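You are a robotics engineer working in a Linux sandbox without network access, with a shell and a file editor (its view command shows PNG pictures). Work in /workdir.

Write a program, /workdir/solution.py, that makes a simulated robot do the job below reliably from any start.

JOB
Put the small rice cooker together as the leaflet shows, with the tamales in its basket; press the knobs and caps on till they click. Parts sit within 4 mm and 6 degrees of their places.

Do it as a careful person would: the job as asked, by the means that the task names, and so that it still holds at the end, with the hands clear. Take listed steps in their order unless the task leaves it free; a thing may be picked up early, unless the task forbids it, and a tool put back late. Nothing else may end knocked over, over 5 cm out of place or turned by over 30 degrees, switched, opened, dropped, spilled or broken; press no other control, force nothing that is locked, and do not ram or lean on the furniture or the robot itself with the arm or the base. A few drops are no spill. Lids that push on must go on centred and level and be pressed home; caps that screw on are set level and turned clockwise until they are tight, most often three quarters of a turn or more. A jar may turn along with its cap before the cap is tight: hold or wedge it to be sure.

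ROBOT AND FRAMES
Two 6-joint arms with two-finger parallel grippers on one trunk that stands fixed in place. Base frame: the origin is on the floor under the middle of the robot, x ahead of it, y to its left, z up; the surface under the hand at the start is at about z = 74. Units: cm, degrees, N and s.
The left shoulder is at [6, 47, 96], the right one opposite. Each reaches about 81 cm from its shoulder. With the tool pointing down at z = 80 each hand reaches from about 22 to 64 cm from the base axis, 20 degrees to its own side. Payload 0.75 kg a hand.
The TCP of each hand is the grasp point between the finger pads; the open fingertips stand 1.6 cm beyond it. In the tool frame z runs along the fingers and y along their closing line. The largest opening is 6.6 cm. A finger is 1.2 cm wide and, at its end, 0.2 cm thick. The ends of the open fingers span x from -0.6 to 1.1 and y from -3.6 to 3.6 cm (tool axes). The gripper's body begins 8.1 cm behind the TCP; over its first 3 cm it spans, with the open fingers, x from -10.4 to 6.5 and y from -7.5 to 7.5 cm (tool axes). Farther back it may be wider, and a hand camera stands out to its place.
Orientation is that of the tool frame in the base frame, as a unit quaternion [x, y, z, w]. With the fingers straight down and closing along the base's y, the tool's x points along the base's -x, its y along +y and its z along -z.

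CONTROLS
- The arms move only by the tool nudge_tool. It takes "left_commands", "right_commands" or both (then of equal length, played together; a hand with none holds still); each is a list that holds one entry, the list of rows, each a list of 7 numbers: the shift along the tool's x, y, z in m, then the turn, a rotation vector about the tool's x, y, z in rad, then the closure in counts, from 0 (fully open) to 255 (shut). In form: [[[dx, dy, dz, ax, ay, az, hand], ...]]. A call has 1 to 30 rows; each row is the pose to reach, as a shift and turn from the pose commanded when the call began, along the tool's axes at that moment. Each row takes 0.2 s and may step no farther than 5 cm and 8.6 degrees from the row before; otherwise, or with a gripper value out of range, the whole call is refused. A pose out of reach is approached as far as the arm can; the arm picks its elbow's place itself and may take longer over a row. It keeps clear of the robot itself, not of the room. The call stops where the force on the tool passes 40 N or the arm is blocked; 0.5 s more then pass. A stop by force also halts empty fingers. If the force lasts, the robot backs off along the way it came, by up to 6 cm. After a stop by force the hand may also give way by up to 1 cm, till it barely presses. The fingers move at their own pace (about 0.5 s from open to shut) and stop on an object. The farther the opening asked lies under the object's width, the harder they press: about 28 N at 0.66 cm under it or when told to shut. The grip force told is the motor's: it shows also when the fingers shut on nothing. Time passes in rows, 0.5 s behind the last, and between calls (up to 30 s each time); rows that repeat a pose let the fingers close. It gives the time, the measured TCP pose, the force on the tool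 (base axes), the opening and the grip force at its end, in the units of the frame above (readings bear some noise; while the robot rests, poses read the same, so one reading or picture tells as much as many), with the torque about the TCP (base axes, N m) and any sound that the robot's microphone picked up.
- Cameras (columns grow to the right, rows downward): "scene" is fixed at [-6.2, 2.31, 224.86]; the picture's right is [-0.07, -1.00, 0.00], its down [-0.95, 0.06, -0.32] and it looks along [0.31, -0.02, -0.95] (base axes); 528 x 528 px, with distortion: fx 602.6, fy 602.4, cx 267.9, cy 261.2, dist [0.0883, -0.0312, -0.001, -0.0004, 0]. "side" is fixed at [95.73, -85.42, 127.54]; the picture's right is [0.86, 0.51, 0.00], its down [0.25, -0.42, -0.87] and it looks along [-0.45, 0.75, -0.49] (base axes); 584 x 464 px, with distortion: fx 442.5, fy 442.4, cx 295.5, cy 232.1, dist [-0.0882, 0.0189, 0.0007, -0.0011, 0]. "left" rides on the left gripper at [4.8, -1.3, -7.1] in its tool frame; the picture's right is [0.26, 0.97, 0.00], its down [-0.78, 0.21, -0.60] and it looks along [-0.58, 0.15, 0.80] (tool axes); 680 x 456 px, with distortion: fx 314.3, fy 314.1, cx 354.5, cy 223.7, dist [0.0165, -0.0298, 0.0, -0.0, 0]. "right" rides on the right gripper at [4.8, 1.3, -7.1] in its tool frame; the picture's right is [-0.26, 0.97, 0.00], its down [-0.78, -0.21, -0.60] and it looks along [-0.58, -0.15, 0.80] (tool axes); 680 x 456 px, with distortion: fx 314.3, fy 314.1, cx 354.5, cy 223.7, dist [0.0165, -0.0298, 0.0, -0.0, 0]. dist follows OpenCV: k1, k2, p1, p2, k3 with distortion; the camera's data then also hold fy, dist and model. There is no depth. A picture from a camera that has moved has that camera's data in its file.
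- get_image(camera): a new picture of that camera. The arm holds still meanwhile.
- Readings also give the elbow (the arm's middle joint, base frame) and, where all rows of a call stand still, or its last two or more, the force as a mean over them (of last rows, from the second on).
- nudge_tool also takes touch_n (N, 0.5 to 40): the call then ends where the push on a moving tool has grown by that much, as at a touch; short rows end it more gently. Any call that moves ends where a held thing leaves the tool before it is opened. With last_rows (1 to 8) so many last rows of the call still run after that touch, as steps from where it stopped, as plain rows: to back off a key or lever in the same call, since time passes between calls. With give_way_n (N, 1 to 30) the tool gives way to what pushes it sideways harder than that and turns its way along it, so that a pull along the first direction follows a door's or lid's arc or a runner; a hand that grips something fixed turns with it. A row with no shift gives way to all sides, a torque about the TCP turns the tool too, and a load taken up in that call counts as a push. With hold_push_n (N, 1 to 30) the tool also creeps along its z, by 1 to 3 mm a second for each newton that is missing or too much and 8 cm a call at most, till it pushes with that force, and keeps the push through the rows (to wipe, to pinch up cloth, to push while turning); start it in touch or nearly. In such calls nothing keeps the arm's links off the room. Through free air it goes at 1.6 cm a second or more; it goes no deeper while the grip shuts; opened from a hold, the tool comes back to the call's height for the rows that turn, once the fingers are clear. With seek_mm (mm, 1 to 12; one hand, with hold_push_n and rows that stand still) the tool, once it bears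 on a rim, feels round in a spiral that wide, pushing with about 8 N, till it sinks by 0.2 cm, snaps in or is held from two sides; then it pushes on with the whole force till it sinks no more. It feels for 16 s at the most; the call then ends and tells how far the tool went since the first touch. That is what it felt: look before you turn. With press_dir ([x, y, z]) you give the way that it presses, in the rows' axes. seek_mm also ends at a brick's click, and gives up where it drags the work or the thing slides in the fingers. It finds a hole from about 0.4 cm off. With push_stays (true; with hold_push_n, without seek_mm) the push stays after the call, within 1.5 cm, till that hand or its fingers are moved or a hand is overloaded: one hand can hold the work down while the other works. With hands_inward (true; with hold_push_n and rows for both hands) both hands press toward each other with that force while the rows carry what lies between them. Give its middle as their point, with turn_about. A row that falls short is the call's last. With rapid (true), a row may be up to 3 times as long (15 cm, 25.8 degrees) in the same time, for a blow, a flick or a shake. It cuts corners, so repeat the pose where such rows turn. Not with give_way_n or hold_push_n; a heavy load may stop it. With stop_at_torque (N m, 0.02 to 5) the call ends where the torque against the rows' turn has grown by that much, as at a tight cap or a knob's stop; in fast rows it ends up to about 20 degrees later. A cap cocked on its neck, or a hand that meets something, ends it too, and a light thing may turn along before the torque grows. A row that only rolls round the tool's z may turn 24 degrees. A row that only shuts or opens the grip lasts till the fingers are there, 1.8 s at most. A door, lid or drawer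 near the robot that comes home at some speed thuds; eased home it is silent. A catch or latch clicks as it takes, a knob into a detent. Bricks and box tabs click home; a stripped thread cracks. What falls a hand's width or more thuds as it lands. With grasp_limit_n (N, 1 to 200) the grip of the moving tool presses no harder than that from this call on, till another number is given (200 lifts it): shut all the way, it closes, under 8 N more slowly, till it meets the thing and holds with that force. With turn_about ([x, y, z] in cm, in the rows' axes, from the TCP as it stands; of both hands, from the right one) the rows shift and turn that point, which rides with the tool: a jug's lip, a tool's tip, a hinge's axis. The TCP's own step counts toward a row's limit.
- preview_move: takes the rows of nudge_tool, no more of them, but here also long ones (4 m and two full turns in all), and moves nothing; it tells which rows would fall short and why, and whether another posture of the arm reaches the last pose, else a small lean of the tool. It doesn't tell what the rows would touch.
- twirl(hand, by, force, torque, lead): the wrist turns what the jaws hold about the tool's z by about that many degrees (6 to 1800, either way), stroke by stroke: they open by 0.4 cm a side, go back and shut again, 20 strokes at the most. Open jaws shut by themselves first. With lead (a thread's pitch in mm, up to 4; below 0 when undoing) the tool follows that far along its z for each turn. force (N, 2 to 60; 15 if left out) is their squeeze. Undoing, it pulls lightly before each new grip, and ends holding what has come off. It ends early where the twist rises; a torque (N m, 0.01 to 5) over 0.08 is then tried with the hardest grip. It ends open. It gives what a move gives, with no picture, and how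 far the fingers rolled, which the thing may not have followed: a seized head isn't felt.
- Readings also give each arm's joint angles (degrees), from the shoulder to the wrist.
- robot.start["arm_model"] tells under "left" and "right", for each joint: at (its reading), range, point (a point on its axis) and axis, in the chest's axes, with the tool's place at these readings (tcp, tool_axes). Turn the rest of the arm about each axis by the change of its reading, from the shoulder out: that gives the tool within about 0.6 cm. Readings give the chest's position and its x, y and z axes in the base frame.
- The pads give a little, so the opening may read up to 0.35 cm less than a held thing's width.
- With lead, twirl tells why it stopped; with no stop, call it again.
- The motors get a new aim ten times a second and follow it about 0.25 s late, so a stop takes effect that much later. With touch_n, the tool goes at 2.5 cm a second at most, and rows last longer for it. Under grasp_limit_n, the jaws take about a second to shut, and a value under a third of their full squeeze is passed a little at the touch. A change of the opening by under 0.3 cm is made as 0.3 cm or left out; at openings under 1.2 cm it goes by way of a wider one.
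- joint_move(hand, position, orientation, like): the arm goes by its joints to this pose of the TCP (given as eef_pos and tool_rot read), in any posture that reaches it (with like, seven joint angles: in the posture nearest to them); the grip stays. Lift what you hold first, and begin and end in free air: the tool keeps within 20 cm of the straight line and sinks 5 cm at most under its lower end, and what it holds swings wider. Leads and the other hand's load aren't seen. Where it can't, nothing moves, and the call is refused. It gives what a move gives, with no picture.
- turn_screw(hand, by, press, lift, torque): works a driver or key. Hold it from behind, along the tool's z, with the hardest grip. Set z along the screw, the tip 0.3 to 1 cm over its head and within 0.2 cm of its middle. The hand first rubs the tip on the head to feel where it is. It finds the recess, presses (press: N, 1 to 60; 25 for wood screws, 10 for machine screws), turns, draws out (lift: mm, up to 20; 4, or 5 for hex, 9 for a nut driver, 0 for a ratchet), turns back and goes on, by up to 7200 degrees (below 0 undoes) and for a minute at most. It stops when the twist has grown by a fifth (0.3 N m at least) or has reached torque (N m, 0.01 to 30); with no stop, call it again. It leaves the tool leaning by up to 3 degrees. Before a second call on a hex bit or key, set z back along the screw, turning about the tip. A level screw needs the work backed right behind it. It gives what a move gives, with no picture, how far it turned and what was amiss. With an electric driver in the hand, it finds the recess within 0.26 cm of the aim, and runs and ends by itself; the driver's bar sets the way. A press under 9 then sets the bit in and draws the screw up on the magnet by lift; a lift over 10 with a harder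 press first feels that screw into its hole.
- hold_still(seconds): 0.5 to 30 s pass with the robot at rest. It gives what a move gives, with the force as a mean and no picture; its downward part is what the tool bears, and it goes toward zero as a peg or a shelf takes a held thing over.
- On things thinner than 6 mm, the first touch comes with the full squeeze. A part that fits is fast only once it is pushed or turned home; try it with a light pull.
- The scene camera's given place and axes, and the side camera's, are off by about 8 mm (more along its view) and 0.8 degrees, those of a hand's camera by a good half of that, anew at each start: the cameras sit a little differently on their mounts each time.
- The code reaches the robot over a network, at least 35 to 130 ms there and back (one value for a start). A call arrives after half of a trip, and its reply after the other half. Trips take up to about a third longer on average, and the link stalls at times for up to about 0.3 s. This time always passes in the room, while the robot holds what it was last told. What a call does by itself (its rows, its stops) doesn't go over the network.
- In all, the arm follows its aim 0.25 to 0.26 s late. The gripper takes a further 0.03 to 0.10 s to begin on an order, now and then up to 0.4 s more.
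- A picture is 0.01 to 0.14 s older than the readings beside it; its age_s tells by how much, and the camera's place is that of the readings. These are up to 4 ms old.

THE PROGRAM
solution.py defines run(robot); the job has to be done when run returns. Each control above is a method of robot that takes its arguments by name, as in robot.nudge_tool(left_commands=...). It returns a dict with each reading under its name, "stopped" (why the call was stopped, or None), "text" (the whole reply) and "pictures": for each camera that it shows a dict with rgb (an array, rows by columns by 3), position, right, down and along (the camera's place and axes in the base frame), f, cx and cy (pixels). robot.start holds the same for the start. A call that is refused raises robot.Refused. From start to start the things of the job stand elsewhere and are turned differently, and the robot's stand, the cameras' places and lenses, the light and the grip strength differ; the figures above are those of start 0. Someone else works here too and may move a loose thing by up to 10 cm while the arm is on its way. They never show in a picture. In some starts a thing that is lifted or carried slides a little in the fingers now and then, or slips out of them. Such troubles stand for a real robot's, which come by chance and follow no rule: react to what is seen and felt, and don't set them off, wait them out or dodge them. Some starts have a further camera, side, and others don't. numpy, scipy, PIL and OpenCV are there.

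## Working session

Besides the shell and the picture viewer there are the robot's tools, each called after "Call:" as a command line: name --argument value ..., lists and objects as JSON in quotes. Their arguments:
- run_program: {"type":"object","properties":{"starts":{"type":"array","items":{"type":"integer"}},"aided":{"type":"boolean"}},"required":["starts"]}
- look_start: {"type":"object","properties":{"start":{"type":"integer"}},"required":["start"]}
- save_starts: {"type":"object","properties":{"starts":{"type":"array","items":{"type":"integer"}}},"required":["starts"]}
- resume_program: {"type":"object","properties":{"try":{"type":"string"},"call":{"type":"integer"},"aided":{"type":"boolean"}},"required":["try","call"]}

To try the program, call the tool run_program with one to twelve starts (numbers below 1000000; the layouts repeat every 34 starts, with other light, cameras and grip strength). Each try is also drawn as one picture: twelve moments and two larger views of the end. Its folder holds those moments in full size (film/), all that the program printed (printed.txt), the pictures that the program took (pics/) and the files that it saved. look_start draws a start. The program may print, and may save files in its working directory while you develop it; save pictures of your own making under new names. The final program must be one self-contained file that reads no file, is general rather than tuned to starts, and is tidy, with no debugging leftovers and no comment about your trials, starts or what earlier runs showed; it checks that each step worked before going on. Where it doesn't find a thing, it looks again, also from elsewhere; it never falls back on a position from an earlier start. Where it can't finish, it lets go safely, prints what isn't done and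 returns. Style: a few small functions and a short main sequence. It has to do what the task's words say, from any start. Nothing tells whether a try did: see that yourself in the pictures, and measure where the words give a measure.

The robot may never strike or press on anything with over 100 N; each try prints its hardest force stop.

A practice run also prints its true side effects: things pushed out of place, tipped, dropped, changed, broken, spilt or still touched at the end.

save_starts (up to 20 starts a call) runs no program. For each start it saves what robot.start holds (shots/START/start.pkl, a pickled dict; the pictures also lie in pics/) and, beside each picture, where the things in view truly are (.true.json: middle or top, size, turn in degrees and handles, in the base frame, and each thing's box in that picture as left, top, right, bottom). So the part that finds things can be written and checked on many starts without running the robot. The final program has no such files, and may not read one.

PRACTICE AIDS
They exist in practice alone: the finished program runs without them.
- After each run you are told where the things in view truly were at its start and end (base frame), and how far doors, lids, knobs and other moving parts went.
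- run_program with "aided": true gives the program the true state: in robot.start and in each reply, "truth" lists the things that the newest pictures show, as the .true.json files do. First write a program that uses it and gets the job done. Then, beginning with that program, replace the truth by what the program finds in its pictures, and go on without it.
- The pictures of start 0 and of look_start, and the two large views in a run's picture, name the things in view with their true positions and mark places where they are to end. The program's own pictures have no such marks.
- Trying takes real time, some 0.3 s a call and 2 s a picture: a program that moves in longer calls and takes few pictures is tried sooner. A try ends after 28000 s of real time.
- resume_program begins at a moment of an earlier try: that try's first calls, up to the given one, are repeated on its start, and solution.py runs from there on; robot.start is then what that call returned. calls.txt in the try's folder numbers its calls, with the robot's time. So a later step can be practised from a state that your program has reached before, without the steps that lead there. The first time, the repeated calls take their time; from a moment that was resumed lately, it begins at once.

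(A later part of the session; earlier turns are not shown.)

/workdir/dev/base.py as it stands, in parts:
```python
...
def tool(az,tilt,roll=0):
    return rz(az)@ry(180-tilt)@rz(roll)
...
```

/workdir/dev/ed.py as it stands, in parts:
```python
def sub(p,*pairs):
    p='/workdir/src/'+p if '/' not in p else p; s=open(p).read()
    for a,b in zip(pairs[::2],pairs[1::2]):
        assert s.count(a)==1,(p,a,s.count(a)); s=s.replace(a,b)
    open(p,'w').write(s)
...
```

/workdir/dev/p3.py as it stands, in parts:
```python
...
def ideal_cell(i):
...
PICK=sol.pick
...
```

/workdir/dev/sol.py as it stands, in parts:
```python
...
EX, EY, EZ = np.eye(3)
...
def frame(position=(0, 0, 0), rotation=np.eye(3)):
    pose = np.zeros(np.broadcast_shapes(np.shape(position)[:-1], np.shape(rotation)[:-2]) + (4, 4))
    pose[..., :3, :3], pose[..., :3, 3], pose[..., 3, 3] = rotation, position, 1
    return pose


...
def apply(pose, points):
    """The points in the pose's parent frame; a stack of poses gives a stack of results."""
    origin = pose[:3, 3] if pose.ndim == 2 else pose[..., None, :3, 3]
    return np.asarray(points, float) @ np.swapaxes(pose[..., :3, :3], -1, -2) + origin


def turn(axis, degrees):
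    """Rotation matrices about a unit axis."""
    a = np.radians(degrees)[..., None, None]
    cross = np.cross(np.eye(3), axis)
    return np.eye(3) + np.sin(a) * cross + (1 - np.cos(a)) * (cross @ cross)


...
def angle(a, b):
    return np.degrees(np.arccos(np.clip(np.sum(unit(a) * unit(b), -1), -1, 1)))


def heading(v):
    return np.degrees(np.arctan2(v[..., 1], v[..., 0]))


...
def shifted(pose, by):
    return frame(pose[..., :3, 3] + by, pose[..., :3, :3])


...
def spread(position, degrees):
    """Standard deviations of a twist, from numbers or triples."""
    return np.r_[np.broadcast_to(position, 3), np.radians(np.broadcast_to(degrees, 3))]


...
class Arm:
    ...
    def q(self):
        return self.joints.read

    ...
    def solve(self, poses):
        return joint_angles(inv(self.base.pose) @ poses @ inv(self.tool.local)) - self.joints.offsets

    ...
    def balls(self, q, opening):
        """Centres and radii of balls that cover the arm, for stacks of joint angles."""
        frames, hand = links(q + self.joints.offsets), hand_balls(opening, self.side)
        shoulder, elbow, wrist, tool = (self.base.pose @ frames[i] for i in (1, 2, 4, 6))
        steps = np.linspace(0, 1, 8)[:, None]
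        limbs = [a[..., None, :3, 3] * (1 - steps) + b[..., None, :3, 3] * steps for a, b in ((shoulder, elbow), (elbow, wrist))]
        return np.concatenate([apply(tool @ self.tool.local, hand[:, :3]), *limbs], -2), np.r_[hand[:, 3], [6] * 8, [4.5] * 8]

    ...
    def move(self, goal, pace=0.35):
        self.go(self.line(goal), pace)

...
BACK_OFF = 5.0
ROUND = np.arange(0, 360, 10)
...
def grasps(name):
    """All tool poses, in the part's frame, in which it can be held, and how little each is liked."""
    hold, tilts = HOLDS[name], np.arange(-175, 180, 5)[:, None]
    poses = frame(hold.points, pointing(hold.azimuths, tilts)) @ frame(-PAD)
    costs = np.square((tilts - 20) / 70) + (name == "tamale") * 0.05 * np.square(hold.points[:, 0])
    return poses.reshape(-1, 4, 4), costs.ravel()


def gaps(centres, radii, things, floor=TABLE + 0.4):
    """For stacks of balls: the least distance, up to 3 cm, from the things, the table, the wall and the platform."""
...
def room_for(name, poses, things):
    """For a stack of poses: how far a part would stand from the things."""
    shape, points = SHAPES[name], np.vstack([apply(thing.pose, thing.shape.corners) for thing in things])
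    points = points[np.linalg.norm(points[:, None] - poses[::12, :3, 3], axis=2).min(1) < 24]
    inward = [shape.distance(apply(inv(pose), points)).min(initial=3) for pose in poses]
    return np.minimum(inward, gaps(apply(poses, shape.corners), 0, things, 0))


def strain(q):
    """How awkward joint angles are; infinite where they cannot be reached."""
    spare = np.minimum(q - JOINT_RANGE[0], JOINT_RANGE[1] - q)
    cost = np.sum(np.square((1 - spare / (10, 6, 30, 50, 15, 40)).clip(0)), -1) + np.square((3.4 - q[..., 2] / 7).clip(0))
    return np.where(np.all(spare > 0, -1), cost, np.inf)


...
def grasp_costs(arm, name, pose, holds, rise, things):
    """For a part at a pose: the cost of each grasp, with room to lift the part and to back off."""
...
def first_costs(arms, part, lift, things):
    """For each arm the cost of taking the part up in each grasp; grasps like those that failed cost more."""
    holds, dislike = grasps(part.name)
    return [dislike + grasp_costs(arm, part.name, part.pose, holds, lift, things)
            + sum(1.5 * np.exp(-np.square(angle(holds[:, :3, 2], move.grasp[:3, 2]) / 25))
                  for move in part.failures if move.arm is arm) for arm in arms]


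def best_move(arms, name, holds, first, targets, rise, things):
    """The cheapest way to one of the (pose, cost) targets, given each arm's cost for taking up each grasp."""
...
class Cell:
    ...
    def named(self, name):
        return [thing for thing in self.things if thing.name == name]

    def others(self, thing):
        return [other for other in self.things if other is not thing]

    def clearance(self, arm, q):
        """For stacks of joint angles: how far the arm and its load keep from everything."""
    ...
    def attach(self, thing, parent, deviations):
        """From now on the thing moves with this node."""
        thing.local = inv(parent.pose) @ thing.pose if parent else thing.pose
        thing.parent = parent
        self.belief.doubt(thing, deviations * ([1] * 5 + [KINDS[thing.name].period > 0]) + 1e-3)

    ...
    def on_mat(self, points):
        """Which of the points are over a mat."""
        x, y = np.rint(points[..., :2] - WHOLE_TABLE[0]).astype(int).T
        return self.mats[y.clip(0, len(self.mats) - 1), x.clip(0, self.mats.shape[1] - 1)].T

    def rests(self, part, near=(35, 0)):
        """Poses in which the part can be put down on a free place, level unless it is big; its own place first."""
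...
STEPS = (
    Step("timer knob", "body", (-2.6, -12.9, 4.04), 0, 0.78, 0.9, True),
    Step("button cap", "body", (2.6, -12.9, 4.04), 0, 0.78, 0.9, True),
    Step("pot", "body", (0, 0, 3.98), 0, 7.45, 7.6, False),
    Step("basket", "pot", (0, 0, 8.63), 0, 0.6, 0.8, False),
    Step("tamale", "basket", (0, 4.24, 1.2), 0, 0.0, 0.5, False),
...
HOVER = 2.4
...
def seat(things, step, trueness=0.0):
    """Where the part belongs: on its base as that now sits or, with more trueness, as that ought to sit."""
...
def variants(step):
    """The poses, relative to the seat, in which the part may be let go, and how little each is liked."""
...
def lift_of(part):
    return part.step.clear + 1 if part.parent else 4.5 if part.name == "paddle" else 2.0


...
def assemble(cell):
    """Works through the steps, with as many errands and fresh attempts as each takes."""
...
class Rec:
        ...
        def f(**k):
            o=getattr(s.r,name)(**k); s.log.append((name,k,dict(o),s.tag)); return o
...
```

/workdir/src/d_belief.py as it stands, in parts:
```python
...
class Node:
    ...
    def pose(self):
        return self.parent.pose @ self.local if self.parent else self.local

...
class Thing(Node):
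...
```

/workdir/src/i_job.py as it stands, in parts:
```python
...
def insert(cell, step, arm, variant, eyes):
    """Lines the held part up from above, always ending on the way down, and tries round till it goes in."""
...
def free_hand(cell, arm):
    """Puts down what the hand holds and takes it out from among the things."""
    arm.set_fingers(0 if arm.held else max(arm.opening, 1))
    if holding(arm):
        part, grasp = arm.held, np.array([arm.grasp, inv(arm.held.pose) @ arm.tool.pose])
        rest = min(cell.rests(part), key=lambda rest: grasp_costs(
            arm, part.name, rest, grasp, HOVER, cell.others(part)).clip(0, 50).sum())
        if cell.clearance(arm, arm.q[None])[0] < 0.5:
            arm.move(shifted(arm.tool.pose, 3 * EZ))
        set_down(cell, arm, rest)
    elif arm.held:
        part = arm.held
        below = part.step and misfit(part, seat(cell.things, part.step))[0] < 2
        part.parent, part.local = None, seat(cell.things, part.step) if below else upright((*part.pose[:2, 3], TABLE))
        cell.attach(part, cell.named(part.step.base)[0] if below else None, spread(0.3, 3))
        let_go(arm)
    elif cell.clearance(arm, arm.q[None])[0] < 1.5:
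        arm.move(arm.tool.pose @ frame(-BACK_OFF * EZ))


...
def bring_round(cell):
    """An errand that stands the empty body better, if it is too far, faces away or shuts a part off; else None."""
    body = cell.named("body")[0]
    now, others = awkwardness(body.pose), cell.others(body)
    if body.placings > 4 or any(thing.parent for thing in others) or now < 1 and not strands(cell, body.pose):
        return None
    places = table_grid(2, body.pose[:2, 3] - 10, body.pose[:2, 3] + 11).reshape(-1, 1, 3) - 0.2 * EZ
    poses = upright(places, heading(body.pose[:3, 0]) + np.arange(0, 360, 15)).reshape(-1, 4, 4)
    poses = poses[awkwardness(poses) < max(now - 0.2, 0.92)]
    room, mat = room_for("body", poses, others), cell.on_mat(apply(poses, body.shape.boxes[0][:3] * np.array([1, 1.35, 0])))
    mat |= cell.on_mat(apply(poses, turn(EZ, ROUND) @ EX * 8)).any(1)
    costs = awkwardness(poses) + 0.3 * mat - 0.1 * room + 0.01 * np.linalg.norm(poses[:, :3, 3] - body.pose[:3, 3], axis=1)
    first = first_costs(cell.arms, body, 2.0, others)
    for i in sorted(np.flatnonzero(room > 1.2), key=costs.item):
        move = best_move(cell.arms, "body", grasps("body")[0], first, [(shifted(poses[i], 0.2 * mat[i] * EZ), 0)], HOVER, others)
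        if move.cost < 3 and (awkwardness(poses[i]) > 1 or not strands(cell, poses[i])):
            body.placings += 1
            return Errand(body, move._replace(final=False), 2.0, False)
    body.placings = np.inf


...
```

```bash
cd /workdir; cat src/h_cell.py; cat dev/p3.py dev/m1.py dev/dbg.py dev/rec.py build.py
```

```text
# ---------------------------------------------------------------- the robot at its table

# Spots for the left hand (mirrored for the right): x, y, z, azimuth and tilt.
REST, TUCKED = (22, 28, 106, -45, 0), (7, 19, 104, -88, 0)
TOUR = ((34, 20, 102, -45, 10), (20, 16, 102, -20, 0), (38, 6, 103, -10, 15), (45, 22, 104, -85, 15),
        (52, 42, 102, -40, 0), (36, 48, 101, -80, 10), (22, 46, 101, 0, 0))
SURE, FAIR, FAINT = 0.4, 0.3, 0.22


def spot(arm, x, y, z, azimuth, tilt):
    return joint_angles(inv(arm.shoulder) @ frame((x, y * arm.side, z), pointing(azimuth * arm.side, tilt)))


class Cell:
    """The two arms, the things on the table and the belief that ties them together."""

    def __init__(self, robot):
        self.robot, self.belief, self.things, self.lost = robot, Belief(), [], set()
        self.mats = None
        self.arms = [Arm(robot, self.belief, name) for name in ("left", "right")]
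        self.arms[0].partner, self.arms[1].partner = self.arms[::-1]
        self.overhead = self.belief.doubt(Node(camera_pose(robot.start["pictures"]["scene"])), spread(1, 0.8))

    def named(self, name):
        return [thing for thing in self.things if thing.name == name]

    def others(self, thing):
        return [other for other in self.things if other is not thing]

    def clearance(self, arm, q):
        """For stacks of joint angles: how far the arm and its load keep from everything."""
        centres, radii = arm.balls(q, arm.opening)
        if arm.held:
            skin = arm.held.shape.edges[arm.held.shape.edges[:, 9] < 1][::2]
            points = apply(arm.pose_at(q) @ inv(arm.tool.pose) @ arm.held.pose, skin[:, :3])
            centres, radii = np.concatenate([centres, points], 1), np.r_[radii, skin[:, 9]]
        partner, sizes = arm.partner.balls(arm.partner.q, WIDEST)
        apart = np.linalg.norm(centres[:, :, None] - partner[sizes > 1.5], axis=3) - sizes[sizes > 1.5] - radii[:, None]
        return np.minimum(gaps(centres, radii, self.others(arm.held)), apart.min((1, 2)) - 3)

    def travel(self, arm, goal):
        """Takes the arm to these joint angles, round whatever is in the way."""
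        if not np.isfinite(goal).all():
            raise Trouble(f"the {arm.name} arm cannot reach there")
        if np.abs(goal - arm.q).max() > 2:
            way = route(arm, goal, functools.partial(self.clearance, arm))
            if way is None:
                raise Trouble(f"the {arm.name} arm has no clear way")
            for stop in way:
                arm.go([stop])

    def withdraw(self, arm):
        self.travel(arm, spot(arm, *REST))

    def picture(self, arm=None):
        name = arm.name if arm else "scene"
        return self.robot.get_image(camera=name)["pictures"][name]

    def align(self, arm, pictures):
        """Fits the camera's mount to the fingers, which stand out dark and sharp in the mean of its pictures."""
        mean = np.float32(np.mean([picture["rgb"] for picture in pictures], 0))
        view = View({**pictures[0], "rgb": mean}, arm.camera)
        fingers = Thing("fingers", np.eye(4), arm.tool, finger_edges(arm.opening))
        points, _, normals, _ = view.outline(fingers, [])
        shifts = np.array(list(itertools.product(np.arange(-1.2, 1.21, 0.1), np.arange(-1.2, 1.21, 0.1), np.arange(-1.8, 1.81, 0.1))))
        pixels = view.project(points - (shifts @ arm.tool.pose[:3, :3].T)[:, None])
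        steps = np.abs(sample(mean, pixels + 3 * normals) - sample(mean, pixels - 3 * normals)).sum((1, 2))
        arm.camera.local = shifted(arm.camera.local, shifts[steps.argmax()])
        for _ in range(4):
            self.belief.fit([view], [fingers], [], (4, 2))

    def view(self, arm=None, picture=None):
        """A picture, a new one if none is given, from a hand or from overhead, less the arms."""
        view = View(picture or self.picture(arm), arm.camera if arm else self.overhead)
        for seen in self.arms:
            if seen is arm:
                view.free = view.without([apply(arm.tool.pose, hull) for hull in finger_hulls(arm.opening)], 5)
            else:
                view.cover(*seen.balls(seen.q, seen.opening))
        return view

    def register(self, view):
        """Corrects the arm's model from one picture of known things, however far off it still is."""
        belief, things, before, outcomes = self.belief, self.things, self.belief.save(), []
        belief.follow([view])
        amounts = {thing: view.outline(thing, things)[3].sum() for thing in things if thing.name in BIG}
        seen = sorted((thing for thing in amounts if amounts[thing] > 30), key=lambda thing: -amounts[thing])
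        for first in range(len(seen)):
            for thing in seen[first:] + seen[:first]:
                belief.lock(view, thing, things)
            belief.fit([view], seen, things, (10, 6, 3, 2))
            shares, sizes = np.array([view.support(thing, things) for thing in seen]).T
            outcomes.append((shares @ sizes / (sizes.sum() + 8), belief.save()))
            belief.restore(before)
            if outcomes[-1][0] > 0.55:
                break
        share, state = max(outcomes, key=lambda outcome: outcome[0], default=(0, before))
        belief.restore(state if share > 0.42 else before)
        belief.follow([view])
        return share > 0.42

    def discover(self, name, views, least, slack=0.3, **where):
        """Adds the thing to the known ones if the views show it."""
        thing, score = find(name, views, self.things, **where)
        note("find", name, round(score, 2))  # DBG
        if score > least:
            self.things.append(thing)
            self.put(thing, thing.pose, slack)
        return score > least

    def put(self, thing, pose, slack=0.3):
        """Takes the thing to rest on the table in about this pose; a small one that seems level is level."""
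        tilt = looseness(thing.name)[0] / 2
        if tilt > 1.9 and pose[2, 2] > np.cos(np.radians(4.5)):
            pose, tilt = upright(pose[:3, 3], heading(pose[:3, 0])), 0.5
        thing.parent, thing.local = None, pose
        self.attach(thing, None, spread((slack, slack, 0.2), (tilt, tilt, 3)))
        self.lost.discard(thing)

    def survey(self):
        """Calibrates the arms against the big parts on a tour of the table, and finds everything in its pictures."""
        belief, shots = self.belief, []
        for arm in self.arms:
            arm.go([spot(arm, *REST)])
            arm.go([spot(arm, *TUCKED)])
        overhead = self.view()
        self.discover("leaflet", [overhead], FAIR, 5, area=((64, -36), (86, 50)), everywhere=True)
        for name in BIG:
            self.discover(name, [overhead], SURE, 5)
        belief.fit([overhead], self.things, self.things, (3, 2))
        for arm in self.arms:
            tour = []
            for place in (REST, *TOUR, REST):
                arm.go([spot(arm, *place)])
                tour += [(arm.q, self.picture(arm))] if place in TOUR else []
            self.align(arm, [picture for _, picture in tour])
            now = arm.q
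            for q, picture in tour:
                arm.stand(q)
                view = self.view(arm, picture)
                shots.append((arm, q, view, self.register(view)))
            arm.stand(now)
        for name in BIG:
            if not self.named(name):
                self.discover(name, [view for *_, view, good in shots if good], SURE)
        for arm, q, view, _ in shots:
            now = arm.q
            arm.stand(q)
            self.register(view)
            arm.stand(now)
        belief.fit([overhead], self.things, self.things, (3, 2))
        views = [overhead] + [view for *_, view, _ in shots]
        for name in (*KINDS, "tamale", "tamale"):
            if name == "tamale" or name != "leaflet" and not self.named(name):
                self.discover(name, views, FAIR if name in FIXTURES else FAINT)
        self.mats = find_mats(views, self.things)

    def track(self, views, thing):
        """Finds the thing in the views, anywhere within its doubt. Tells how well it fits."""
        belief, before, outcomes = self.belief, self.belief.save(), []
        for guides in ([], views, views[::-1][:1]):
            for view in guides:
                belief.lock(view, thing, self.things)
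            belief.fit(views, [thing], self.things, (4, 2.5), belief.grope(views, [thing], self.things))
            share = max(agreement([view], thing, self.things) for view in views)
            outcomes.append((agreement(views, thing, self.things), share, belief.save()))
            belief.restore(before)
            if outcomes[-1][0] > 0.5:
                break
        _, share, state = max(outcomes, key=lambda outcome: outcome[0])
        belief.restore(state if share > FAINT else before)
        belief.follow(views)
        return share

    def refresh(self, views):
        """Fits everything that the views show near where it is believed to be."""
        for thing in self.things:
            if thing.parent is None:
                self.belief.doubt(thing, spread((0.03, 0.03, 0.005), (0.02, 0.02, 0.1 * (KINDS[thing.name].period > 0))), 1)
        self.belief.follow(views)
        seen = [thing for thing in self.things
                if thing.name != "leaflet" and max(view.support(thing, self.things, 4)[0] for view in views) > SURE]
        self.belief.fit(views, seen, self.things, (6, 3, 2))

    def attach(self, thing, parent, deviations):
        """From now on the thing moves with this node."""
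        thing.local = inv(parent.pose) @ thing.pose if parent else thing.pose
        thing.parent = parent
        self.belief.doubt(thing, deviations * ([1] * 5 + [KINDS[thing.name].period > 0]) + 1e-3)

    def search(self, thing):
        """Finds a thing that is not where it was, from more and more places, which differ from time to time."""
        last, views, known = thing.pose[:3, 3], [], self.others(thing)
        places = TOUR + self.belief.random.uniform(-1, 1, np.shape(TOUR)) * (3, 3, 1, 15, 4) + (0, 0, 1, 0, 4)
        stops = sorted(itertools.product(self.arms, places), key=lambda stop: np.linalg.norm(
            apply(stop[0].pose_at(spot(stop[0], *stop[1])), (-10, 0, 25))[:2] - last[:2]))
        for count, (arm, place) in enumerate(stops, 1):
            with contextlib.suppress(Trouble):
                self.withdraw(arm.partner)
                if arm.opening < WIDEST - 0.3:
                    self.withdraw(arm)
                    arm.set_fingers(WIDEST)
                self.travel(arm, spot(arm, *place))
                views.append(self.view(arm))
                self.refresh(views[-1:])
            if count in (2, 4, 8, len(stops)) and views:
                area = (np.maximum(last[:2] - 14, WHOLE_TABLE[0]), last[:2] + 14) if count < 8 else WHOLE_TABLE
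                found, score = find(thing.name, views, [other for other in known if not other.rides_on(thing)], area)
                note("search", thing.name, count, round(score, 2))  # DBG
                if score > (SURE if count < len(stops) else FAIR):
                    self.things = [*known, thing]
                    return self.put(thing, found.pose)
        raise Trouble(f"the {thing.name} is nowhere to be seen")

    def on_mat(self, points):
        """Which of the points are over a mat."""
        x, y = np.rint(points[..., :2] - WHOLE_TABLE[0]).astype(int).T
        return self.mats[y.clip(0, len(self.mats) - 1), x.clip(0, self.mats.shape[1] - 1)].T

    def rests(self, part, near=(35, 0)):
        """Poses in which the part can be put down on a free place, level unless it is big; its own place first."""
        others, options = self.others(part), []
        for stance in stances(part.name):
            if stance.odds < 1 and part.pose[2, 2] > 0.7 or stance.odds == 1 and part.name in TOP_HEAVY:
                continue
            places = np.vstack([table_grid(3, (31 + stance.length / 2, -55), (70, 55)).reshape(-1, 3), part.pose[:3, 3]])
            disc = np.vstack([turn(EZ, ROUND) @ EX * share for share in (1, 0.7, 0.35)])
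            mat = self.on_mat(places[:, None] + disc * (stance.length + 1.5 * (part.name not in BIG)))
            places[:, 2] = TABLE + 0.4 * mat.any(1)
            free = gaps(places[:, None] + disc * stance.length + 1.5 * EZ, 0.5, others, 0) > 1.5
            places = places[free & (mat.all(1) | ~mat.any(1) | (part.name in BIG))]
            away = np.linalg.norm(places[:, None, :2] - [near, part.pose[:2, 3]], axis=2)
            order = np.where(away[:, 1] < 0.1, 0, away[:, 0])
            yaws = range(0, 360, 30 if KINDS[part.name].period or stance.odds < 1 else 60)
            options += [(order[i], [upright(places[i], yaw) @ stance.pose for yaw in yaws]) for i in np.argsort(order)[:40]]
        return [pose for _, poses in sorted(options, key=lambda option: option[0]) for pose in poses]
"""offline: plans and routes on the true layouts, with an ideal arm"""
from p1 import *
import sol
sol.note=lambda *a:None
sol.check=sol.checkpoint=lambda *a:None
def ideal_cell(i):
    c=Cell(R); c.things=things_of(i)
    for t in c.things:
        if t.tilt>45:
            st=stances(t.name)[1]; t.local=upright((*t.raw['centre'][:2],t.raw['foot_top_z'][0]),LIE.get((i,t.name),0))@st.pose
    c.things.append(Thing('leaflet',frame((max(67,c.named('body')[0].pose[0,3]+18),22,74),turn(EY,28.6))))
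    for n in KINDS:
        while n not in FIXTURES and len(c.named(n))<1+2*(n=='tamale'): print(i,'missing',n); c.things.append(Thing(n,upright((30,-50+5*len(c.things)%100,74))))
    c.mats=np.zeros(table_grid(1).shape[:2],bool)
    for a in c.arms:
        a.joints.read=spot(a,*REST); a.reply=dict(a.reply)
        def go(path,pace=1,a=a): a.joints.read=path[-1]; a.n=getattr(a,'n',0)+1
        def fingers(o,a=a,**k): a.reply[a.name+'_opening']=o if o>0 else HOLDS[c.want].width
        a.go=go; a.set_fingers=fingers; a.push=lambda f,a=a:setattr(a,'clicked',True)
    c.view=lambda *a:None; c.track=lambda *a:.7; c.refresh=lambda *a:None; c.search=lambda t:c.lost.discard(t)
    return c
LIE={(14,'paddle'):-105,(27,'paddle'):-109,(26,'paddle'):-116,(15,'paddle'):-52,(32,'paddle'):8,(25,'float valve'):-21}
sol.see_cooker=lambda *a:None
def sim(i):
    c=ideal_cell(i); out=[]; t0=time.time()
    def pk(cell,part,m,lift):
        c.want=part.name; out.append('%s:%s%.1f%s'%(part.name[:2]+part.name[-1],m.arm.name[0].upper(),m.cost,'' if m.final else '>(%d,%d,%d)'%(*m.target[:2,3],heading(m.target[:3,0])))); PICK(cell,part,m,lift)
    sol.pick=pk; sol.note=lambda *a:out.append('(%s)'%a[1]) if a[0]=='TROUBLE' else None
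    try: assemble(c)
    except Trouble as e: out.append('FAIL')
    out=[o for k,o in enumerate(out) if o not in out[:k]]
    print(i,c.named('body')[0].pose[:2,3].round(),' '.join(o for o in out if not(o[-1].isdigit() and float(o.split(':')[1][1:])<2.5+2.5*(o[:2]=='ta'))),'%.0fs'%(time.time()-t0),flush=True)
PICK=sol.pick
if __name__=='__main__':
    for i in sys.argv[1:]: sim(int(i))
def run(robot):
    r=Rec(robot); STATE['robot']=r
    try:
        if RESUME: cell,_=restore(RESUME,r)
        else: cell=Cell(r); cell.survey(); checkpoint(cell)
        assemble(cell)
        for arm in cell.arms: watch(cell,arm)
        [cell.view(a) for a in cell.arms]+[cell.view()]
        print('ALL DONE',[s.name for s in pending(cell,True)])
    except Exception: traceback.print_exc(file=__import__('sys').stdout)
    r.save(); print('\n'*2500)
RESUME=None
NAMES={'small cooker body':'body','small inner pot':'pot','steamer basket':'basket','rice paddle':'paddle'}
STATE={'robot':None,'n':0,'truth':[]}
def note(*a):
    r=STATE['robot']; print('[%d]'%(len(r.log)-1+STATE.get('base',0) if r else 0),*a)
def dbg_draw(view,things,focus):
    im=view.rgb[:,:,::-1].copy(); im[view.free==0]=im[view.free==0]//4*3+np.uint8([40,0,0])
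    for t in things:
        _,px,n,w=view.outline(t,things)
        for p,ww in zip(px,w): cv2.circle(im,tuple(np.int32(p*16)),12,(255,0,255) if t is focus else (0,255,255),-1,cv2.LINE_AA,4)
    return im[::-1,::-1]
def true_of(thing):
    L=STATE['robot'].log; c=apply(thing.pose,(0,0,KINDS[thing.name].height/2 if thing.name!='inner lid' else 2.6))
    for n,k,o,t in L[::-1]:
        m=[x for x in o.get('truth') or [] if NAMES.get(x['name'],x['name'])==thing.name]
        if m:
            x=min(m,key=lambda x:np.linalg.norm(c-x['centre'])); p=np.array(x['centre'])
            if thing.name=='body': p=p+turn(EZ,x['yaw'])@[.15,2.7,0]
            return p,c,x
    return None,c,None
def check(tag,cell,part,share,views,step=None):
    p,c,x=true_of(part); s=''
    if step:
        L=inv(seat(cell.things,step))@part.pose; _,_,t,y=misfit(part,seat(cell.things,step)); s+=' off %s t%.1f y%.1f'%(L[:3,3],t,y)
    if p is not None and (views or tag=='final'):
        ref=cell.named(step.base if step else 'body')[0]; pb,cb,xb=true_of(ref)
        if pb is not None: s+=' | err %s T%.0f'%(((c-cb)-(p-pb))@cell.named('body')[0].pose[:3,:3],x['tilt'])+(' dy%.0f'%wrap(heading(part.pose[:3,0])-x['yaw']-heading(cell.named('body')[0].pose[:3,0])+true_of(cell.named('body')[0])[2]['yaw'],180) if KINDS[part.name].period else '')+(' z%.1f'%(x['foot_top_z'][0]-xb['foot_top_z'][0]) if step else '')
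    if part.parent and not isinstance(part.parent,Thing):
        w=twist_between(frame(PAD),part.parent.local); s+=' hand %s %s'%(w[:3],np.degrees(w[3:]).round(1))
    note(tag,part.name,'%.2f'%share+('/%.2f'%tint(views,part,cell.things) if views else ''),s)
    if views:
        STATE['n']=len(STATE['robot'].log)-1+STATE.get('base',0)
        cv2.imwrite('d%03d_%s.jpg'%(STATE['n'],tag),np.hstack([dbg_draw(v,cell.things,part) for v in views if v.rgb.shape[0]==456]))
def checkpoint(cell,extra=None):
    name=str(len(cell.robot.log)-1+STATE.get('base',0)); r=cell.robot; cell.robot=None; keep=[a.reply for a in cell.arms]
    for a in cell.arms: a.robot=None; a.reply={k:v for k,v in a.reply.items() if k!='pictures'}
    import io
    class P(pickle.Pickler):
        def persistent_id(s,o):
            if isinstance(o,type) and o.__name__ in('Cell','Arm','Joints','Node','Thing','Belief'): return ('c',o.__name__)
            if isinstance(o,Step): return ('t',STEPS.index(o))
            if isinstance(o,type) and o.__name__=='Move': return ('c','Move')
            if isinstance(o,Shape): return ('s',[k for k,v in SHAPES.items() if v is o][0])
    with open('ck_%s.pkl'%name,'wb') as f: P(f).dump((cell,len(r.log)-1+STATE.get('base',0),extra))
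    cell.robot=r
    for a in cell.arms: a.robot=r
    note('checkpoint',name,'t=%.0f'%max(a.reply['t'] for a in cell.arms))
def restore(path,robot):
    class U(pickle.Unpickler):
        def persistent_load(s,i): return globals()[i[1]] if i[0]=='c' else STEPS[i[1]] if i[0]=='t' else SHAPES[i[1]]
    cell,STATE['base'],extra=U(open(path,'rb')).load(); cell.robot=robot
    for a in cell.arms: a.robot=robot
    return cell,extra
import pickle, time, traceback
np.set_printoptions(precision=2,suppress=True,linewidth=200)
class Rec:
    def __init__(s,robot):
        s.r=robot; s.start=robot.start; s.Refused=robot.Refused; s.log=[('start',{},robot.start,None)]; s.tag=None
    def __getattr__(s,name):
        def f(**k):
            o=getattr(s.r,name)(**k); s.log.append((name,k,dict(o),s.tag)); return o
        return f
    def save(s):
        for n,k,o,t in s.log:
            if n!='start' and o.get('pictures'):
                o['pictures']={c:{**p,'rgb':cv2.imencode('.png',p['rgb'])[1]} for c,p in o['pictures'].items()}
        pickle.dump(s.log,open('log.pkl','wb'))
def load_log(path):
    log=pickle.load(open(path,'rb'))
    for n,k,o,t in log:
        if n!='start' and o.get('pictures'):
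            for p in o['pictures'].values(): p['rgb']=cv2.imdecode(p['rgb'],1)
    return log
"""build.py [extra dev files...] -> solution.py ; with -m writes dev/sol.py (module for offline use)"""
import sys,glob
args=sys.argv[1:]; out='/workdir/solution.py'
if args and args[0]=='-m': out='/workdir/dev/sol.py'; args=args[1:]
files=sorted(glob.glob('/workdir/src/*.py'))+['/workdir/dev/'+a for a in args]
open(out,'w').write('\n\n'.join(open(f).read().rstrip('\n')+'\n' for f in files))
```

```bash
cd /workdir; cat dev/ed.py; python - <<'E'
import sys; sys.path.insert(0,'dev')
from ed import *
sub('src/i_job.py','''    room, mat = room_for("body", poses, others), cell.on_mat(apply(poses, body.shape.boxes[0][:3] * np.array([1, 1.35, 0])))
    mat |= cell.on_mat(apply(poses, turn(EZ, ROUND) @ EX * 8)).any(1)
''','''    room, mat = room_for("body", poses, others), cell.on_mat(apply(poses, body.shape.corners * [0.9, 0.9, 0])).any(1)
''')
E
python build.py -m rec.py dbg.py; cd dev; export OMP_NUM_THREADS=1; (timeout 550 python p3.py 6 4 20 14 15 25 > o1 2>&1 &  timeout 550 python p3.py 17 7 28 27 26 32 22 > o2 2>&1; wait); cat o1 o2
```

```text
def sub(p,*pairs):
    p='/workdir/src/'+p if '/' not in p else p; s=open(p).read()
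    for a,b in zip(pairs[::2],pairs[1::2]):
        assert s.count(a)==1,(p,a,s.count(a)); s=s.replace(a,b)
    open(p,'w').write(s)
def between(p,a,b,new):
    """replaces from the start of a up to the start of b"""
    p='/workdir/src/'+p; s=open(p).read(); i=s.index(a); j=s.index(b,i) if b else len(s)
    open(p,'w').write(s[:i]+new+s[j:])
6 [48.  4.] boy:L1.6>(48,4,-57) (the left arm cannot reach there) FAIL 6s
4 [54. -6.] boy:L0.4>(54,-5,-31) tae:L7.2 25s
20 [49. -2.] pot:L0.1>(55,29,0) tae:L7.1>(32,11,-149) 30s
14 [50. -2.] tae:L7.3>(32,11,29) (no arm can take the paddle to its place) FAIL 70s
15 [48. -4.] pae:R7.7>(42,-29,-119) pae:R3.1 24s
25 [50. -3.] tae:L7.2>(32,8,-120) fle:L7.1>(54,40,-30) 41s
17 [46.  3.] boy:L0.2>(45,3,-73) 25s
7 [43. -3.] boy:L0.0>(43,-2,-44) 25s
28 [49. -2.] boy:R0.0>(48,-2,-138) tae:L7.1>(32,14,59) drp:R2.0>(32,-1,0) 38s
27 [55.  3.] tae:L6.3 drp:R2.0>(35,-1,0) (no arm can take the paddle to its place) FAIL 78s
26 [50. -3.]  23s
32 [51. -1.] pae:R8.8>(45,-32,-150) pae:R3.6 26s
22 [48. -5.] boy:R0.0>(48,-4,-100) tae:L6.9>(32,11,-120) 30s
```

```bash
cd /workdir/dev; cat p1.py p5.py p7.py; cat > p8.py <<'E'
from p3 import *
import traceback
i=int(sys.argv[1])
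c=ideal_cell(i)
def pk(cell,part,m,lift):
    c.want=part.name; print(part.name,m.arm.name,round(m.cost,1),m.final,m.target[:3,3].round(1),heading(m.target[:3,0]).round(),'tilt',angle(m.grasp[:3,2],-EZ).round()); PICK(cell,part,m,lift)
sol.pick=pk
def nt(*a):
    if a[0]=='TROUBLE': traceback.print_exc(limit=-4,file=sys.stdout); raise SystemExit
sol.note=nt
assemble(c)
E
python p8.py 6
```

```text
"""reachability of the seats"""
from off import *
sys.path.insert(0,'..'); import os; os.chdir('..'); from truths import load
import pickle
def things_of(i):
    T=truth_things(load(i))
    return T
start=pickle.load(open('shots/0/start.pkl','rb'))
class R: start=start
b=Belief(); arms=[Arm(R,b,h) for h in('left','right')]
zp=3.6; zb=zp+8.66; zi=zb+4.28; zo=zi+.2
SEATS=[('timer knob',(-2.6,-12.9,4.04),0,.9),('button cap',(2.6,-12.9,4.04),0,.9),('pot',(0,0,zp+.5),0,7.5),('basket',(0,0,zb),0,.8),
('tamale',(0,0,zb+1),0,4),('tamale',(0,4.26,zb+1),0,4),('tamale',(0,-4.26,zb+1),0,4),('inner lid',(0,0,zi),0,.8),('outer lid',(0,0,zo),0,5),('float valve',(-5.5,0,zo+1.18),0,1.3),('vent cap',(5.5,0,zo+2.4),0,1.2),('lid knob',(0,0,zi+4.2),0,1),
('paddle holder',(9.3,-8.4,3.95),0,4.5),('drip cup',(-9.3,-8.4,5.22),0,3.2),('paddle',(9.3,-8.4,4.2),48,6)]
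if __name__=='__main__':
  for i in range(34):
    T=things_of(i); body=[t for t in T if t.name=='body'][0]; world=[body]; out=[]
    for n,p,yaw,depth in SEATS:
        goal=body.pose@upright(p,yaw); G=grasps(n); s=''
        for a in arms:
            c=grasp_costs(a,n,goal,goal@G,depth+1.2,world); ok=np.isfinite(c)
            s+=a.name[0].upper()+'%d'%np.degrees(np.arccos(-G[ok,2,2].min())).round() if ok.any() else '-'
        out.append(n[:2]+n[-1]+':'+s); world.append(Thing(n,goal))
    print(i,body.pose[:2,3].round(),' '.join(out),flush=True)
"""why a plan fails, from a checkpoint: p5.py run ck name"""
from off import *
import sol
def load_ck(run,ck):
    log=load_log('/workdir/runs/%s/log.pkl'%run); r=Stub(log); r.log=[0]; sol.STATE['robot']=r
    return restore('/workdir/runs/%s/ck_%s.pkl'%(run,ck),r)[0],log
def why(c,part):
    name=part.name; G,_=grasps(name); print(name,part.pose[:3,3])
    for a in c.arms:
        T=part.pose@G; ok=np.isfinite(strain(a.solve(T))+strain(a.solve(shifted(T,2*EZ))))&(T[:,2,2]<-.2)
        if not ok.any(): print('  ',a.name,'no IK'); continue
        cen,r=a.balls(a.solve(T[ok]),HOLDS[name].width+HOLDS[name].room); r-=.2*(r<.3); fl=min(lowest(name,part.pose),74.4)
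        g=np.array([gaps(cen,r,[],fl)]+[gaps(cen,r,[t],0) for t in c.things]); b=g.min(0).argmax()
        print('  ',a.name,ok.sum(),'best',g[:,b].min().round(2),(['room']+[t.name for t in c.things])[g[:,b].argmin()],'az',heading(T[ok][b,:3,2]).round(),'tilt',angle(T[ok][b,:3,2],-EZ).round(),'direct',np.isfinite(grasp_costs(a,name,part.pose,G,2,c.others(part))).sum())
if __name__=='__main__':
    c,log=load_ck(sys.argv[1],sys.argv[2]); step=STEPS[int(sys.argv[2])]
    for t in c.things: print(t.name,t.pose[:3,3].round(1),angle(t.pose[:3,2],EZ).round(),end='; ')
    print()
    for p in c.named(step.name):
        if p.parent is None: why(c,p)
    G,_=grasps(step.name)
    for a in c.arms: print('place',a.name,min((x+grasp_costs(a,step.name,seat(c.things,step)@v,G,step.clear+HOVER,c.things)).min() for v,x in variants(step)))
from p3 import *
from p5 import why
for i,n in ((20,'button cap'),(7,'float valve'),(28,'vent cap'),(14,'paddle'),(27,'paddle')):
    c=ideal_cell(i); p=c.named(n)[0]; print(i,getattr(p,'raw',None)); why(c,p)
    print('   near',[(t.name,(t.pose[:3,3]-p.pose[:3,3]).round(1).tolist()) for t in c.others(p) if np.linalg.norm(t.pose[:3,3]-p.pose[:3,3])<19])
body left 1.6 False [48.5  4.1 74. ] -57.0 tilt 45.0
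Traceback (most recent call last):
  File "/workdir/dev/sol.py", line 1673, in recover
    free_hand(cell, arm)
    ~~~~~~~~~^^^^^^^^^^^
  File "/workdir/dev/sol.py", line 1667, in free_hand
    arm.move(arm.tool.pose @ frame(-BACK_OFF * EZ))
    ~~~~~~~~^^^^^^^^^^^^^^^^^^^^^^^^^^^^^^^^^^^^^^^
  File "/workdir/dev/sol.py", line 745, in move
    self.go(self.line(goal), pace)
            ~~~~~~~~~^^^^^^
  File "/workdir/dev/sol.py", line 741, in line
    raise Trouble(f"the {self.name} arm cannot reach there")
sol.Trouble: the left arm cannot reach there
```

```bash
cd /workdir; python - <<'E'
import sys; sys.path.insert(0,'dev')
from ed import *
sub('i_job.py','''    elif cell.clearance(arm, arm.q[None])[0] < 1.5:
        arm.move(arm.tool.pose @ frame(-BACK_OFF * EZ))
''','''    elif cell.clearance(arm, arm.q[None])[0] < 1:
        with contextlib.suppress(Trouble):
            arm.move(arm.tool.pose @ frame(-BACK_OFF * EZ))
''')
E
python build.py -m rec.py dbg.py; cd dev; export OMP_NUM_THREADS=1; python p7.py; python - <<'E'
import json
for i in (14,27,15,26,32):
    import glob
    print(i,glob.glob('/workdir/shots/%d/pics/*'%i)[:3])
E
```

```text
20 {'name': 'button cap', 'centre': [63.8, 10.0, 74.8], 'size': [2.1, 2.1, 1.6], 'yaw': 106.0, 'tilt': 0, 'foot_top_z': [74.0, 75.6]}
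button cap [63.8 10.  74. ]
   left 132 best -0.48 pot az -54.0 tilt 30.0 direct 0
   right no IK
   near [('body', [-14.7, -11.9, 0.0]), ('pot', [-8.4, 12.0, 0.4]), ('leaflet', [3.3, 12.0, 0.0])]
7 {'name': 'float valve', 'centre': [62.6, 0.9, 75.3], 'size': [1.6, 1.6, 2.7], 'yaw': 132.0, 'tilt': 0, 'foot_top_z': [74.0, 76.7], 'box': [335, 211, 342, 222]}
float valve [62.6  0.9 74. ]
   left 39 best -1.94 body az -48.0 tilt 50.0 direct 0
   right 11 best -2.01 body az 52.0 tilt 55.0 direct 0
   near [('body', [-17.2, -1.6, 0.0]), ('vent cap', [-2.3, -7.0, 0.0])]
28 {'name': 'vent cap', 'centre': [67.3, -8.8, 74.8], 'size': [2.9, 2.9, 1.7], 'yaw': -33.0, 'tilt': 0, 'foot_top_z': [74.0, 75.7], 'box': [389, 256, 404, 270]}
vent cap [67.3 -8.8 74. ]
   left no IK
   right 50 best -0.41 room az 57.0 tilt 60.0 direct 0
   near [('body', [-16.6, 6.4, 0.0])]
14 {'name': 'rice paddle', 'centre': [49.2, -57.0, 74.9], 'size': [5.2, 1.8, 17.0], 'yaw': -15.0, 'tilt': 90, 'foot_top_z': [73.5, 76.2], 'box': [378, 316, 410, 370]}
paddle [ 51.4  -48.79  74.4 ]
   left no IK
   right 633 best 0.43 room az 138.0 tilt 0.0 direct 36
   near [('inner lid', [-13.1, 4.7, 0.0]), ('paddle holder', [1.4, 7.5, 0.0]), ('vent cap', [16.4, 5.0, -0.4])]
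27 {'name': 'rice paddle', 'centre': [58.3, -51.8, 74.9], 'size': [5.2, 1.8, 17.0], 'yaw': -19.0, 'tilt': 90, 'foot_top_z': [73.5, 76.2], 'box': [305, 326, 358, 400]}
paddle [ 61.07 -43.76  74.4 ]
   left no IK
   right 425 best 0.43 room az 134.0 tilt 0.0 direct 41
   near [('inner lid', [-13.7, -2.3, -0.1]), ('vent cap', [13.2, 0.6, -0.4])]
14 ['/workdir/shots/14/pics/000_scene.png', '/workdir/shots/14/pics/000_left.json', '/workdir/shots/14/pics/000_left.png']
27 ['/workdir/shots/27/pics/000_scene.png', '/workdir/shots/27/pics/000_left.json', '/workdir/shots/27/pics/000_left.png']
15 ['/workdir/shots/15/pics/000_scene.png', '/workdir/shots/15/pics/000_left.json', '/workdir/shots/15/pics/000_left.png']
26 ['/workdir/shots/26/pics/000_scene.png', '/workdir/shots/26/pics/000_left.json', '/workdir/shots/26/pics/000_left.png']
32 ['/workdir/shots/32/pics/000_scene.png', '/workdir/shots/32/pics/000_left.json', '/workdir/shots/32/pics/000_left.png']
```

```bash
cd /workdir/dev; export OMP_NUM_THREADS=1; cat > p9.py <<'E'
from p3 import *
i=int(sys.argv[1])
c=ideal_cell(i); body=c.named('body')[0]
for s in STEPS[:-1]:
    p=[t for t in c.named(s.name) if not t.step][0]; p.step=s; p.local=seat(c.things,s); c.attach(p,c.named(s.base)[0],spread(.1,1))
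s=STEPS[-1]; p=c.named('paddle')[0]; G,dis=grasps('paddle'); things=c.others(p)
first=first_costs(c.arms,p,lift_of(p),things); print([ (np.isfinite(f).sum(),f.min()) for f in first])
ok=np.isfinite(first[1]); print('tilts',np.unique(angle(G[ok,:3,2],-EZ).round()))
T=[(seat(c.things,s)@v,x) for v,x in variants(s)]
last=[dis+np.min([x+grasp_costs(a,'paddle',t,G,s.clear+HOVER,things) for t,x in T],0) for a in c.arms]
print([ (np.isfinite(f).sum(),f.min(),np.unique(angle(G[np.isfinite(f),:3,2],-EZ).round())) for f in last])
R_=c.rests(p); print(len(R_))
for r in R_[::7][:40]:
    print(r[:3,3].round(1),heading(r[:3,2]).round(),best_move(c.arms,'paddle',G,last,[(r,0)],2,things).cost,best_move(c.arms,'paddle',G,first,[(r,0)],2,things).cost)
E
python p9.py 14
```

```text
[(np.int64(0), np.float64(inf)), (np.int64(44), np.float64(0.7519822449586938))]
tilts [ 40.  45.  50.  55.  60.  65.  70.  75.  80.  85.  90.  95. 100. 105. 110. 115. 120. 125. 130. 135. 140.]
[(np.int64(82), np.float64(0.23740088787820124), array([40., 45., 50., 55., 60., 65., 70., 75.])), (np.int64(462), np.float64(0.12313182454988948), array([20., 25., 30., 35., 40., 45., 50., 55., 60., 65., 70., 75.]))]
480
[ 42.9 -48.8  74.9] 0.0 inf 1.6145351457959762
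[ 58.8 -44.5  74.9] -150.0 inf 1.3764134695092243
[31.   6.6 74.9] 60.0 inf 4.581581511164464
[35.2 22.5 74.9] -90.0 inf inf
[42.5  6.6 74.9] 120.0 inf inf
[30.9 18.3 74.9] -30.0 inf inf
[43.8 17.  74.9] 180.0 inf inf
[30.9 12.8 74.9] 30.0 inf inf
[42.5 24.4 74.9] -120.0 inf inf
[41.2  8.5 74.9] 90.0 inf inf
[37.  24.4 74.9] -60.0 inf inf
[ 42.6 -23.2  74.9] 150.0 inf 1.64278642997235
[ 29.8 -19.   74.9] 0.0 inf 1.9510722032746137
[ 45.6 -14.8  74.9] -150.0 inf 2.297776595250888
[40.   9.6 74.9] 60.0 inf inf
[44.2 25.5 74.9] -90.0 inf inf
[39.5 12.6 74.9] 120.0 inf inf
[27.9 24.3 74.9] -30.0 inf inf
[46.8 20.  74.9] 180.0 inf inf
[33.9 15.8 74.9] 30.0 inf inf
[45.5 27.4 74.9] -120.0 inf inf
[ 35.2 -30.5  74.9] 90.0 inf 1.6094217179652015
[ 31.  -14.6  74.9] -60.0 inf 1.3764134695092243
[51.6 15.8 74.9] 150.0 inf inf
[ 29.8 -22.   74.9] 0.0 inf 1.3764134695092243
[ 45.6 -17.8  74.9] -150.0 inf 2.5537938470880572
[ 37.  -29.4  74.9] 60.0 inf 1.6145351457959762
[ 41.2 -13.5  74.9] -90.0 inf 1.3764134695092696
[39.5 15.6 74.9] 120.0 inf inf
[27.9 27.3 74.9] -30.0 inf inf
[46.8 23.  74.9] 180.0 inf inf
[39.9 15.8 74.9] 30.0 inf inf
[51.5 27.4 74.9] -120.0 inf inf
[41.2 14.5 74.9] 90.0 inf inf
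[37.  30.4 74.9] -60.0 inf inf
[ 51.6 -26.2  74.9] 150.0 inf 1.6145351457959447
[35.8 23.  74.9] 0.0 inf inf
[51.6 27.2 74.9] -150.0 inf inf
[ 31.  -32.4  74.9] 60.0 inf 1.6145351457959762
[ 35.2 -16.5  74.9] -90.0 inf 1.376413469509179
```

```bash
cd /workdir/dev; export OMP_NUM_THREADS=1; cat >> p9.py <<'E'
print('body',heading(body.pose[:3,0]))
for f in last:
    ok=np.isfinite(f); print(sorted(set(heading(G[ok,:3,2]).round().astype(int).tolist())))
print(sorted(set(heading(G[np.isfinite(first[1]),:3,2]).round().astype(int).tolist())))
E
python p9.py 14 | tail -4;  python p9.py 27 | tail -4; python p9.py 15 | tail -4
```

```text
body -90.0
[-170, -160, -150, 0, 10, 20, 30, 180]
[-170, -160, -150, -140, -130, -120, -110, -100, -80, -70, -60, -50, -40, -30, -20, -10, 0, 10, 20, 30, 40, 50, 60, 70, 80, 100, 110, 120, 130, 140, 150, 160, 170, 180]
[-100, -90, -80]
body -90.0
[-170, -160, -150, -140, 0, 10, 20, 30, 40, 180]
[-170, -160, -150, -140, -130, -120, -110, -100, -90, -80, -70, -60, -50, -40, -30, -20, -10, 10, 20, 30, 40, 50, 60, 70, 80, 90, 100, 110, 120, 130, 140, 150, 160, 170]
[-100, -90, -80]
body -89.0
[-170, -160, -150, 0, 10, 20, 30, 180]
[-170, -160, -150, -140, -130, -120, -110, -100, -90, -80, -70, -60, -50, -40, -30, -20, -10, 0, 10, 20, 30, 40, 50, 60, 70, 80, 90, 100, 110, 120, 130, 140, 150, 160, 170, 180]
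[-90, -80]
```

```bash
cd /workdir/dev; export OMP_NUM_THREADS=1; cat > p9b.py <<'E'
exec(open('p9.py').read().split('R_=')[0])
az=heading(G[:,:3,2]).round(); ti=angle(G[:,:3,2],-EZ).round(); up=G[:,2,0]<0
print('body',body.pose[:2,3])
for a_ in range(-130,-40,10):
    print(a_,[(int(t),int(u),round(float(x),1)) for t,u,x in zip(ti[az==a_],up[az==a_],last[1][az==a_]) if np.isfinite(x)])
    print('    first',[(int(t),int(u),round(float(x),1)) for t,u,x in zip(ti[az==a_],up[az==a_],first[1][az==a_]) if np.isfinite(x)])
a=c.arms[1]
for t,_ in T:
  for k in np.flatnonzero((az==-90)&(ti<80)&(ti>35)&up):
    tool=t@G[k]; q=a.solve(np.array([tool,shifted(tool,8.2*EZ),tool@frame(-5*EZ)]))
    if np.isfinite(q).all():
        cen,r=a.balls(q,3.4); r-=.2*(r<.3)
        print(ti[k],heading(tool[:3,2]).round(),q[0].round(),strain(q).round(1),{th.name:gaps(cen,r,[th],0).round(1).tolist() for th in things+[Thing('paddle',t)] if gaps(cen,r,[th],0).min()<.7},gaps(cen,r,[]).round(1))
E
python p9b.py 14
```

```text
[(np.int64(0), np.float64(inf)), (np.int64(44), np.float64(0.7519822449586938))]
tilts [ 40.  45.  50.  55.  60.  65.  70.  75.  80.  85.  90.  95. 100. 105. 110. 115. 120. 125. 130. 135. 140.]
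[(np.int64(82), np.float64(0.23740088787820124), array([40., 45., 50., 55., 60., 65., 70., 75.])), (np.int64(462), np.float64(0.12313182454988948), array([20., 25., 30., 35., 40., 45., 50., 55., 60., 65., 70., 75.]))]
body [50.1  -2.05]
-130 [(65, 0, 2.3), (60, 0, 1.3), (55, 0, 1.1), (50, 0, 1.0), (45, 0, 1.2), (40, 0, 1.8), (45, 1, 1.5), (50, 1, 1.1), (55, 1, 0.6), (60, 1, 0.4), (65, 1, 0.5), (70, 1, 0.7), (75, 1, 0.9)]
    first []
-120 [(75, 0, 3.2), (65, 0, 2.3), (60, 0, 1.3), (55, 0, 1.1), (50, 0, 1.0), (45, 0, 1.2), (40, 0, 1.8), (50, 1, 1.1), (55, 1, 0.6), (60, 1, 0.4), (65, 1, 0.6), (70, 1, 0.8), (75, 1, 1.1)]
    first []
-110 [(75, 0, 2.1), (70, 0, 1.9), (65, 0, 1.6), (60, 0, 1.4), (55, 0, 1.3), (50, 0, 1.2), (45, 0, 1.6), (40, 0, 2.0), (50, 1, 1.4), (55, 1, 0.7), (60, 1, 0.6), (65, 1, 1.0), (70, 1, 1.3), (75, 1, 1.7)]
    first []
-100 [(75, 0, 2.7), (70, 0, 2.4), (65, 0, 2.2), (60, 0, 2.1), (60, 1, 1.7), (65, 1, 2.1)]
    first [(90, 0, 3.9), (90, 1, 2.4)]
-90 []
    first [(135, 0, 5.5), (130, 0, 5.2), (125, 0, 4.9), (120, 0, 4.6), (115, 0, 4.3), (110, 0, 4.0), (105, 0, 3.7), (100, 0, 3.4), (95, 0, 3.1), (90, 0, 2.8), (85, 0, 2.6), (80, 0, 2.5), (75, 0, 2.4), (70, 0, 2.3), (65, 0, 2.2), (60, 0, 2.0), (55, 0, 1.9), (50, 0, 1.7), (45, 0, 1.6), (40, 0, 2.2), (45, 1, 0.8), (50, 1, 0.8), (55, 1, 0.9), (60, 1, 1.0), (65, 1, 1.0), (70, 1, 1.1), (75, 1, 1.1), (80, 1, 1.2), (85, 1, 1.2), (90, 1, 1.3), (95, 1, 1.5), (100, 1, 1.8), (105, 1, 2.0), (110, 1, 2.3), (115, 1, 2.5), (120, 1, 2.8), (125, 1, 3.0), (130, 1, 3.2), (135, 1, 3.4), (140, 1, 3.7)]
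-80 [(75, 0, 2.3), (70, 0, 2.0), (65, 0, 1.8), (60, 0, 1.5), (55, 0, 1.7), (50, 0, 1.5), (45, 0, 1.8), (45, 1, 2.3), (50, 1, 1.2), (55, 1, 0.8), (60, 1, 0.9), (65, 1, 1.4), (70, 1, 1.7), (75, 1, 2.0)]
    first [(90, 0, 3.9), (90, 1, 2.4)]
-70 [(75, 0, 1.9), (70, 0, 1.7), (65, 0, 1.5), (60, 0, 1.3), (55, 0, 1.1), (50, 0, 1.0), (45, 0, 1.3), (50, 1, 1.1), (55, 1, 0.5), (60, 1, 0.4), (65, 1, 0.7), (70, 1, 1.0), (75, 1, 1.3)]
    first []
-60 [(75, 0, 1.8), (70, 0, 1.7), (65, 0, 1.5), (60, 0, 1.3), (55, 0, 1.1), (50, 0, 1.0), (45, 0, 1.6), (50, 1, 1.1), (55, 1, 0.6), (60, 1, 0.4), (65, 1, 0.5), (70, 1, 0.7), (75, 1, 1.0)]
    first []
-50 [(75, 0, 1.8), (70, 0, 1.7), (65, 0, 1.5), (60, 0, 1.3), (55, 0, 1.1), (50, 0, 1.0), (45, 0, 1.9), (45, 1, 1.5), (50, 1, 1.1), (55, 1, 0.6), (60, 1, 0.4), (65, 1, 0.4), (70, 1, 0.6), (75, 1, 0.8)]
    first []
40.0 48.0 [ 44.  29. 103.  17.   9. -20.] [inf 0.1 0.9] {'paddle': [0.2, 0.4, 2.3]} [3. 3. 3.]
45.0 48.0 [ 44.  29. 106.  94.   3. -97.] [inf 0.7 inf] {'paddle': [0.4, 0.4, 2.7]} [3. 3. 3.]
50.0 48.0 [  44.   29.  110.  159.    9. -162.] [inf inf inf] {'paddle': [0.6, 0.4, 3.0]} [3. 3. 3.]
55.0 48.0 [  43.   30.  113.  168.   18. -171.] [inf inf 2.2] {'paddle': [0.7, 0.4, 3.0]} [3. 3. 3.]
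60.0 48.0 [  43.   31.  115.  171.   27. -174.] [inf inf inf] {'paddle': [0.8, 0.4, 3.0]} [3. 3. 3.]
65.0 48.0 [  43.   33.  117.  173.   35. -176.] [inf  2. inf] {'paddle': [0.8, 0.5, 3.0]} [3. 3. 3.]
70.0 48.0 [  43.   36.  119.  174.   44. -177.] [inf inf inf] {'paddle': [0.9, 0.5, 3.0]} [3. 3. 3.]
75.0 48.0 [  43.   38.  119.  174.   53. -178.] [inf inf inf] {'paddle': [0.9, 0.5, 3.0]} [3. 3. 3.]
```

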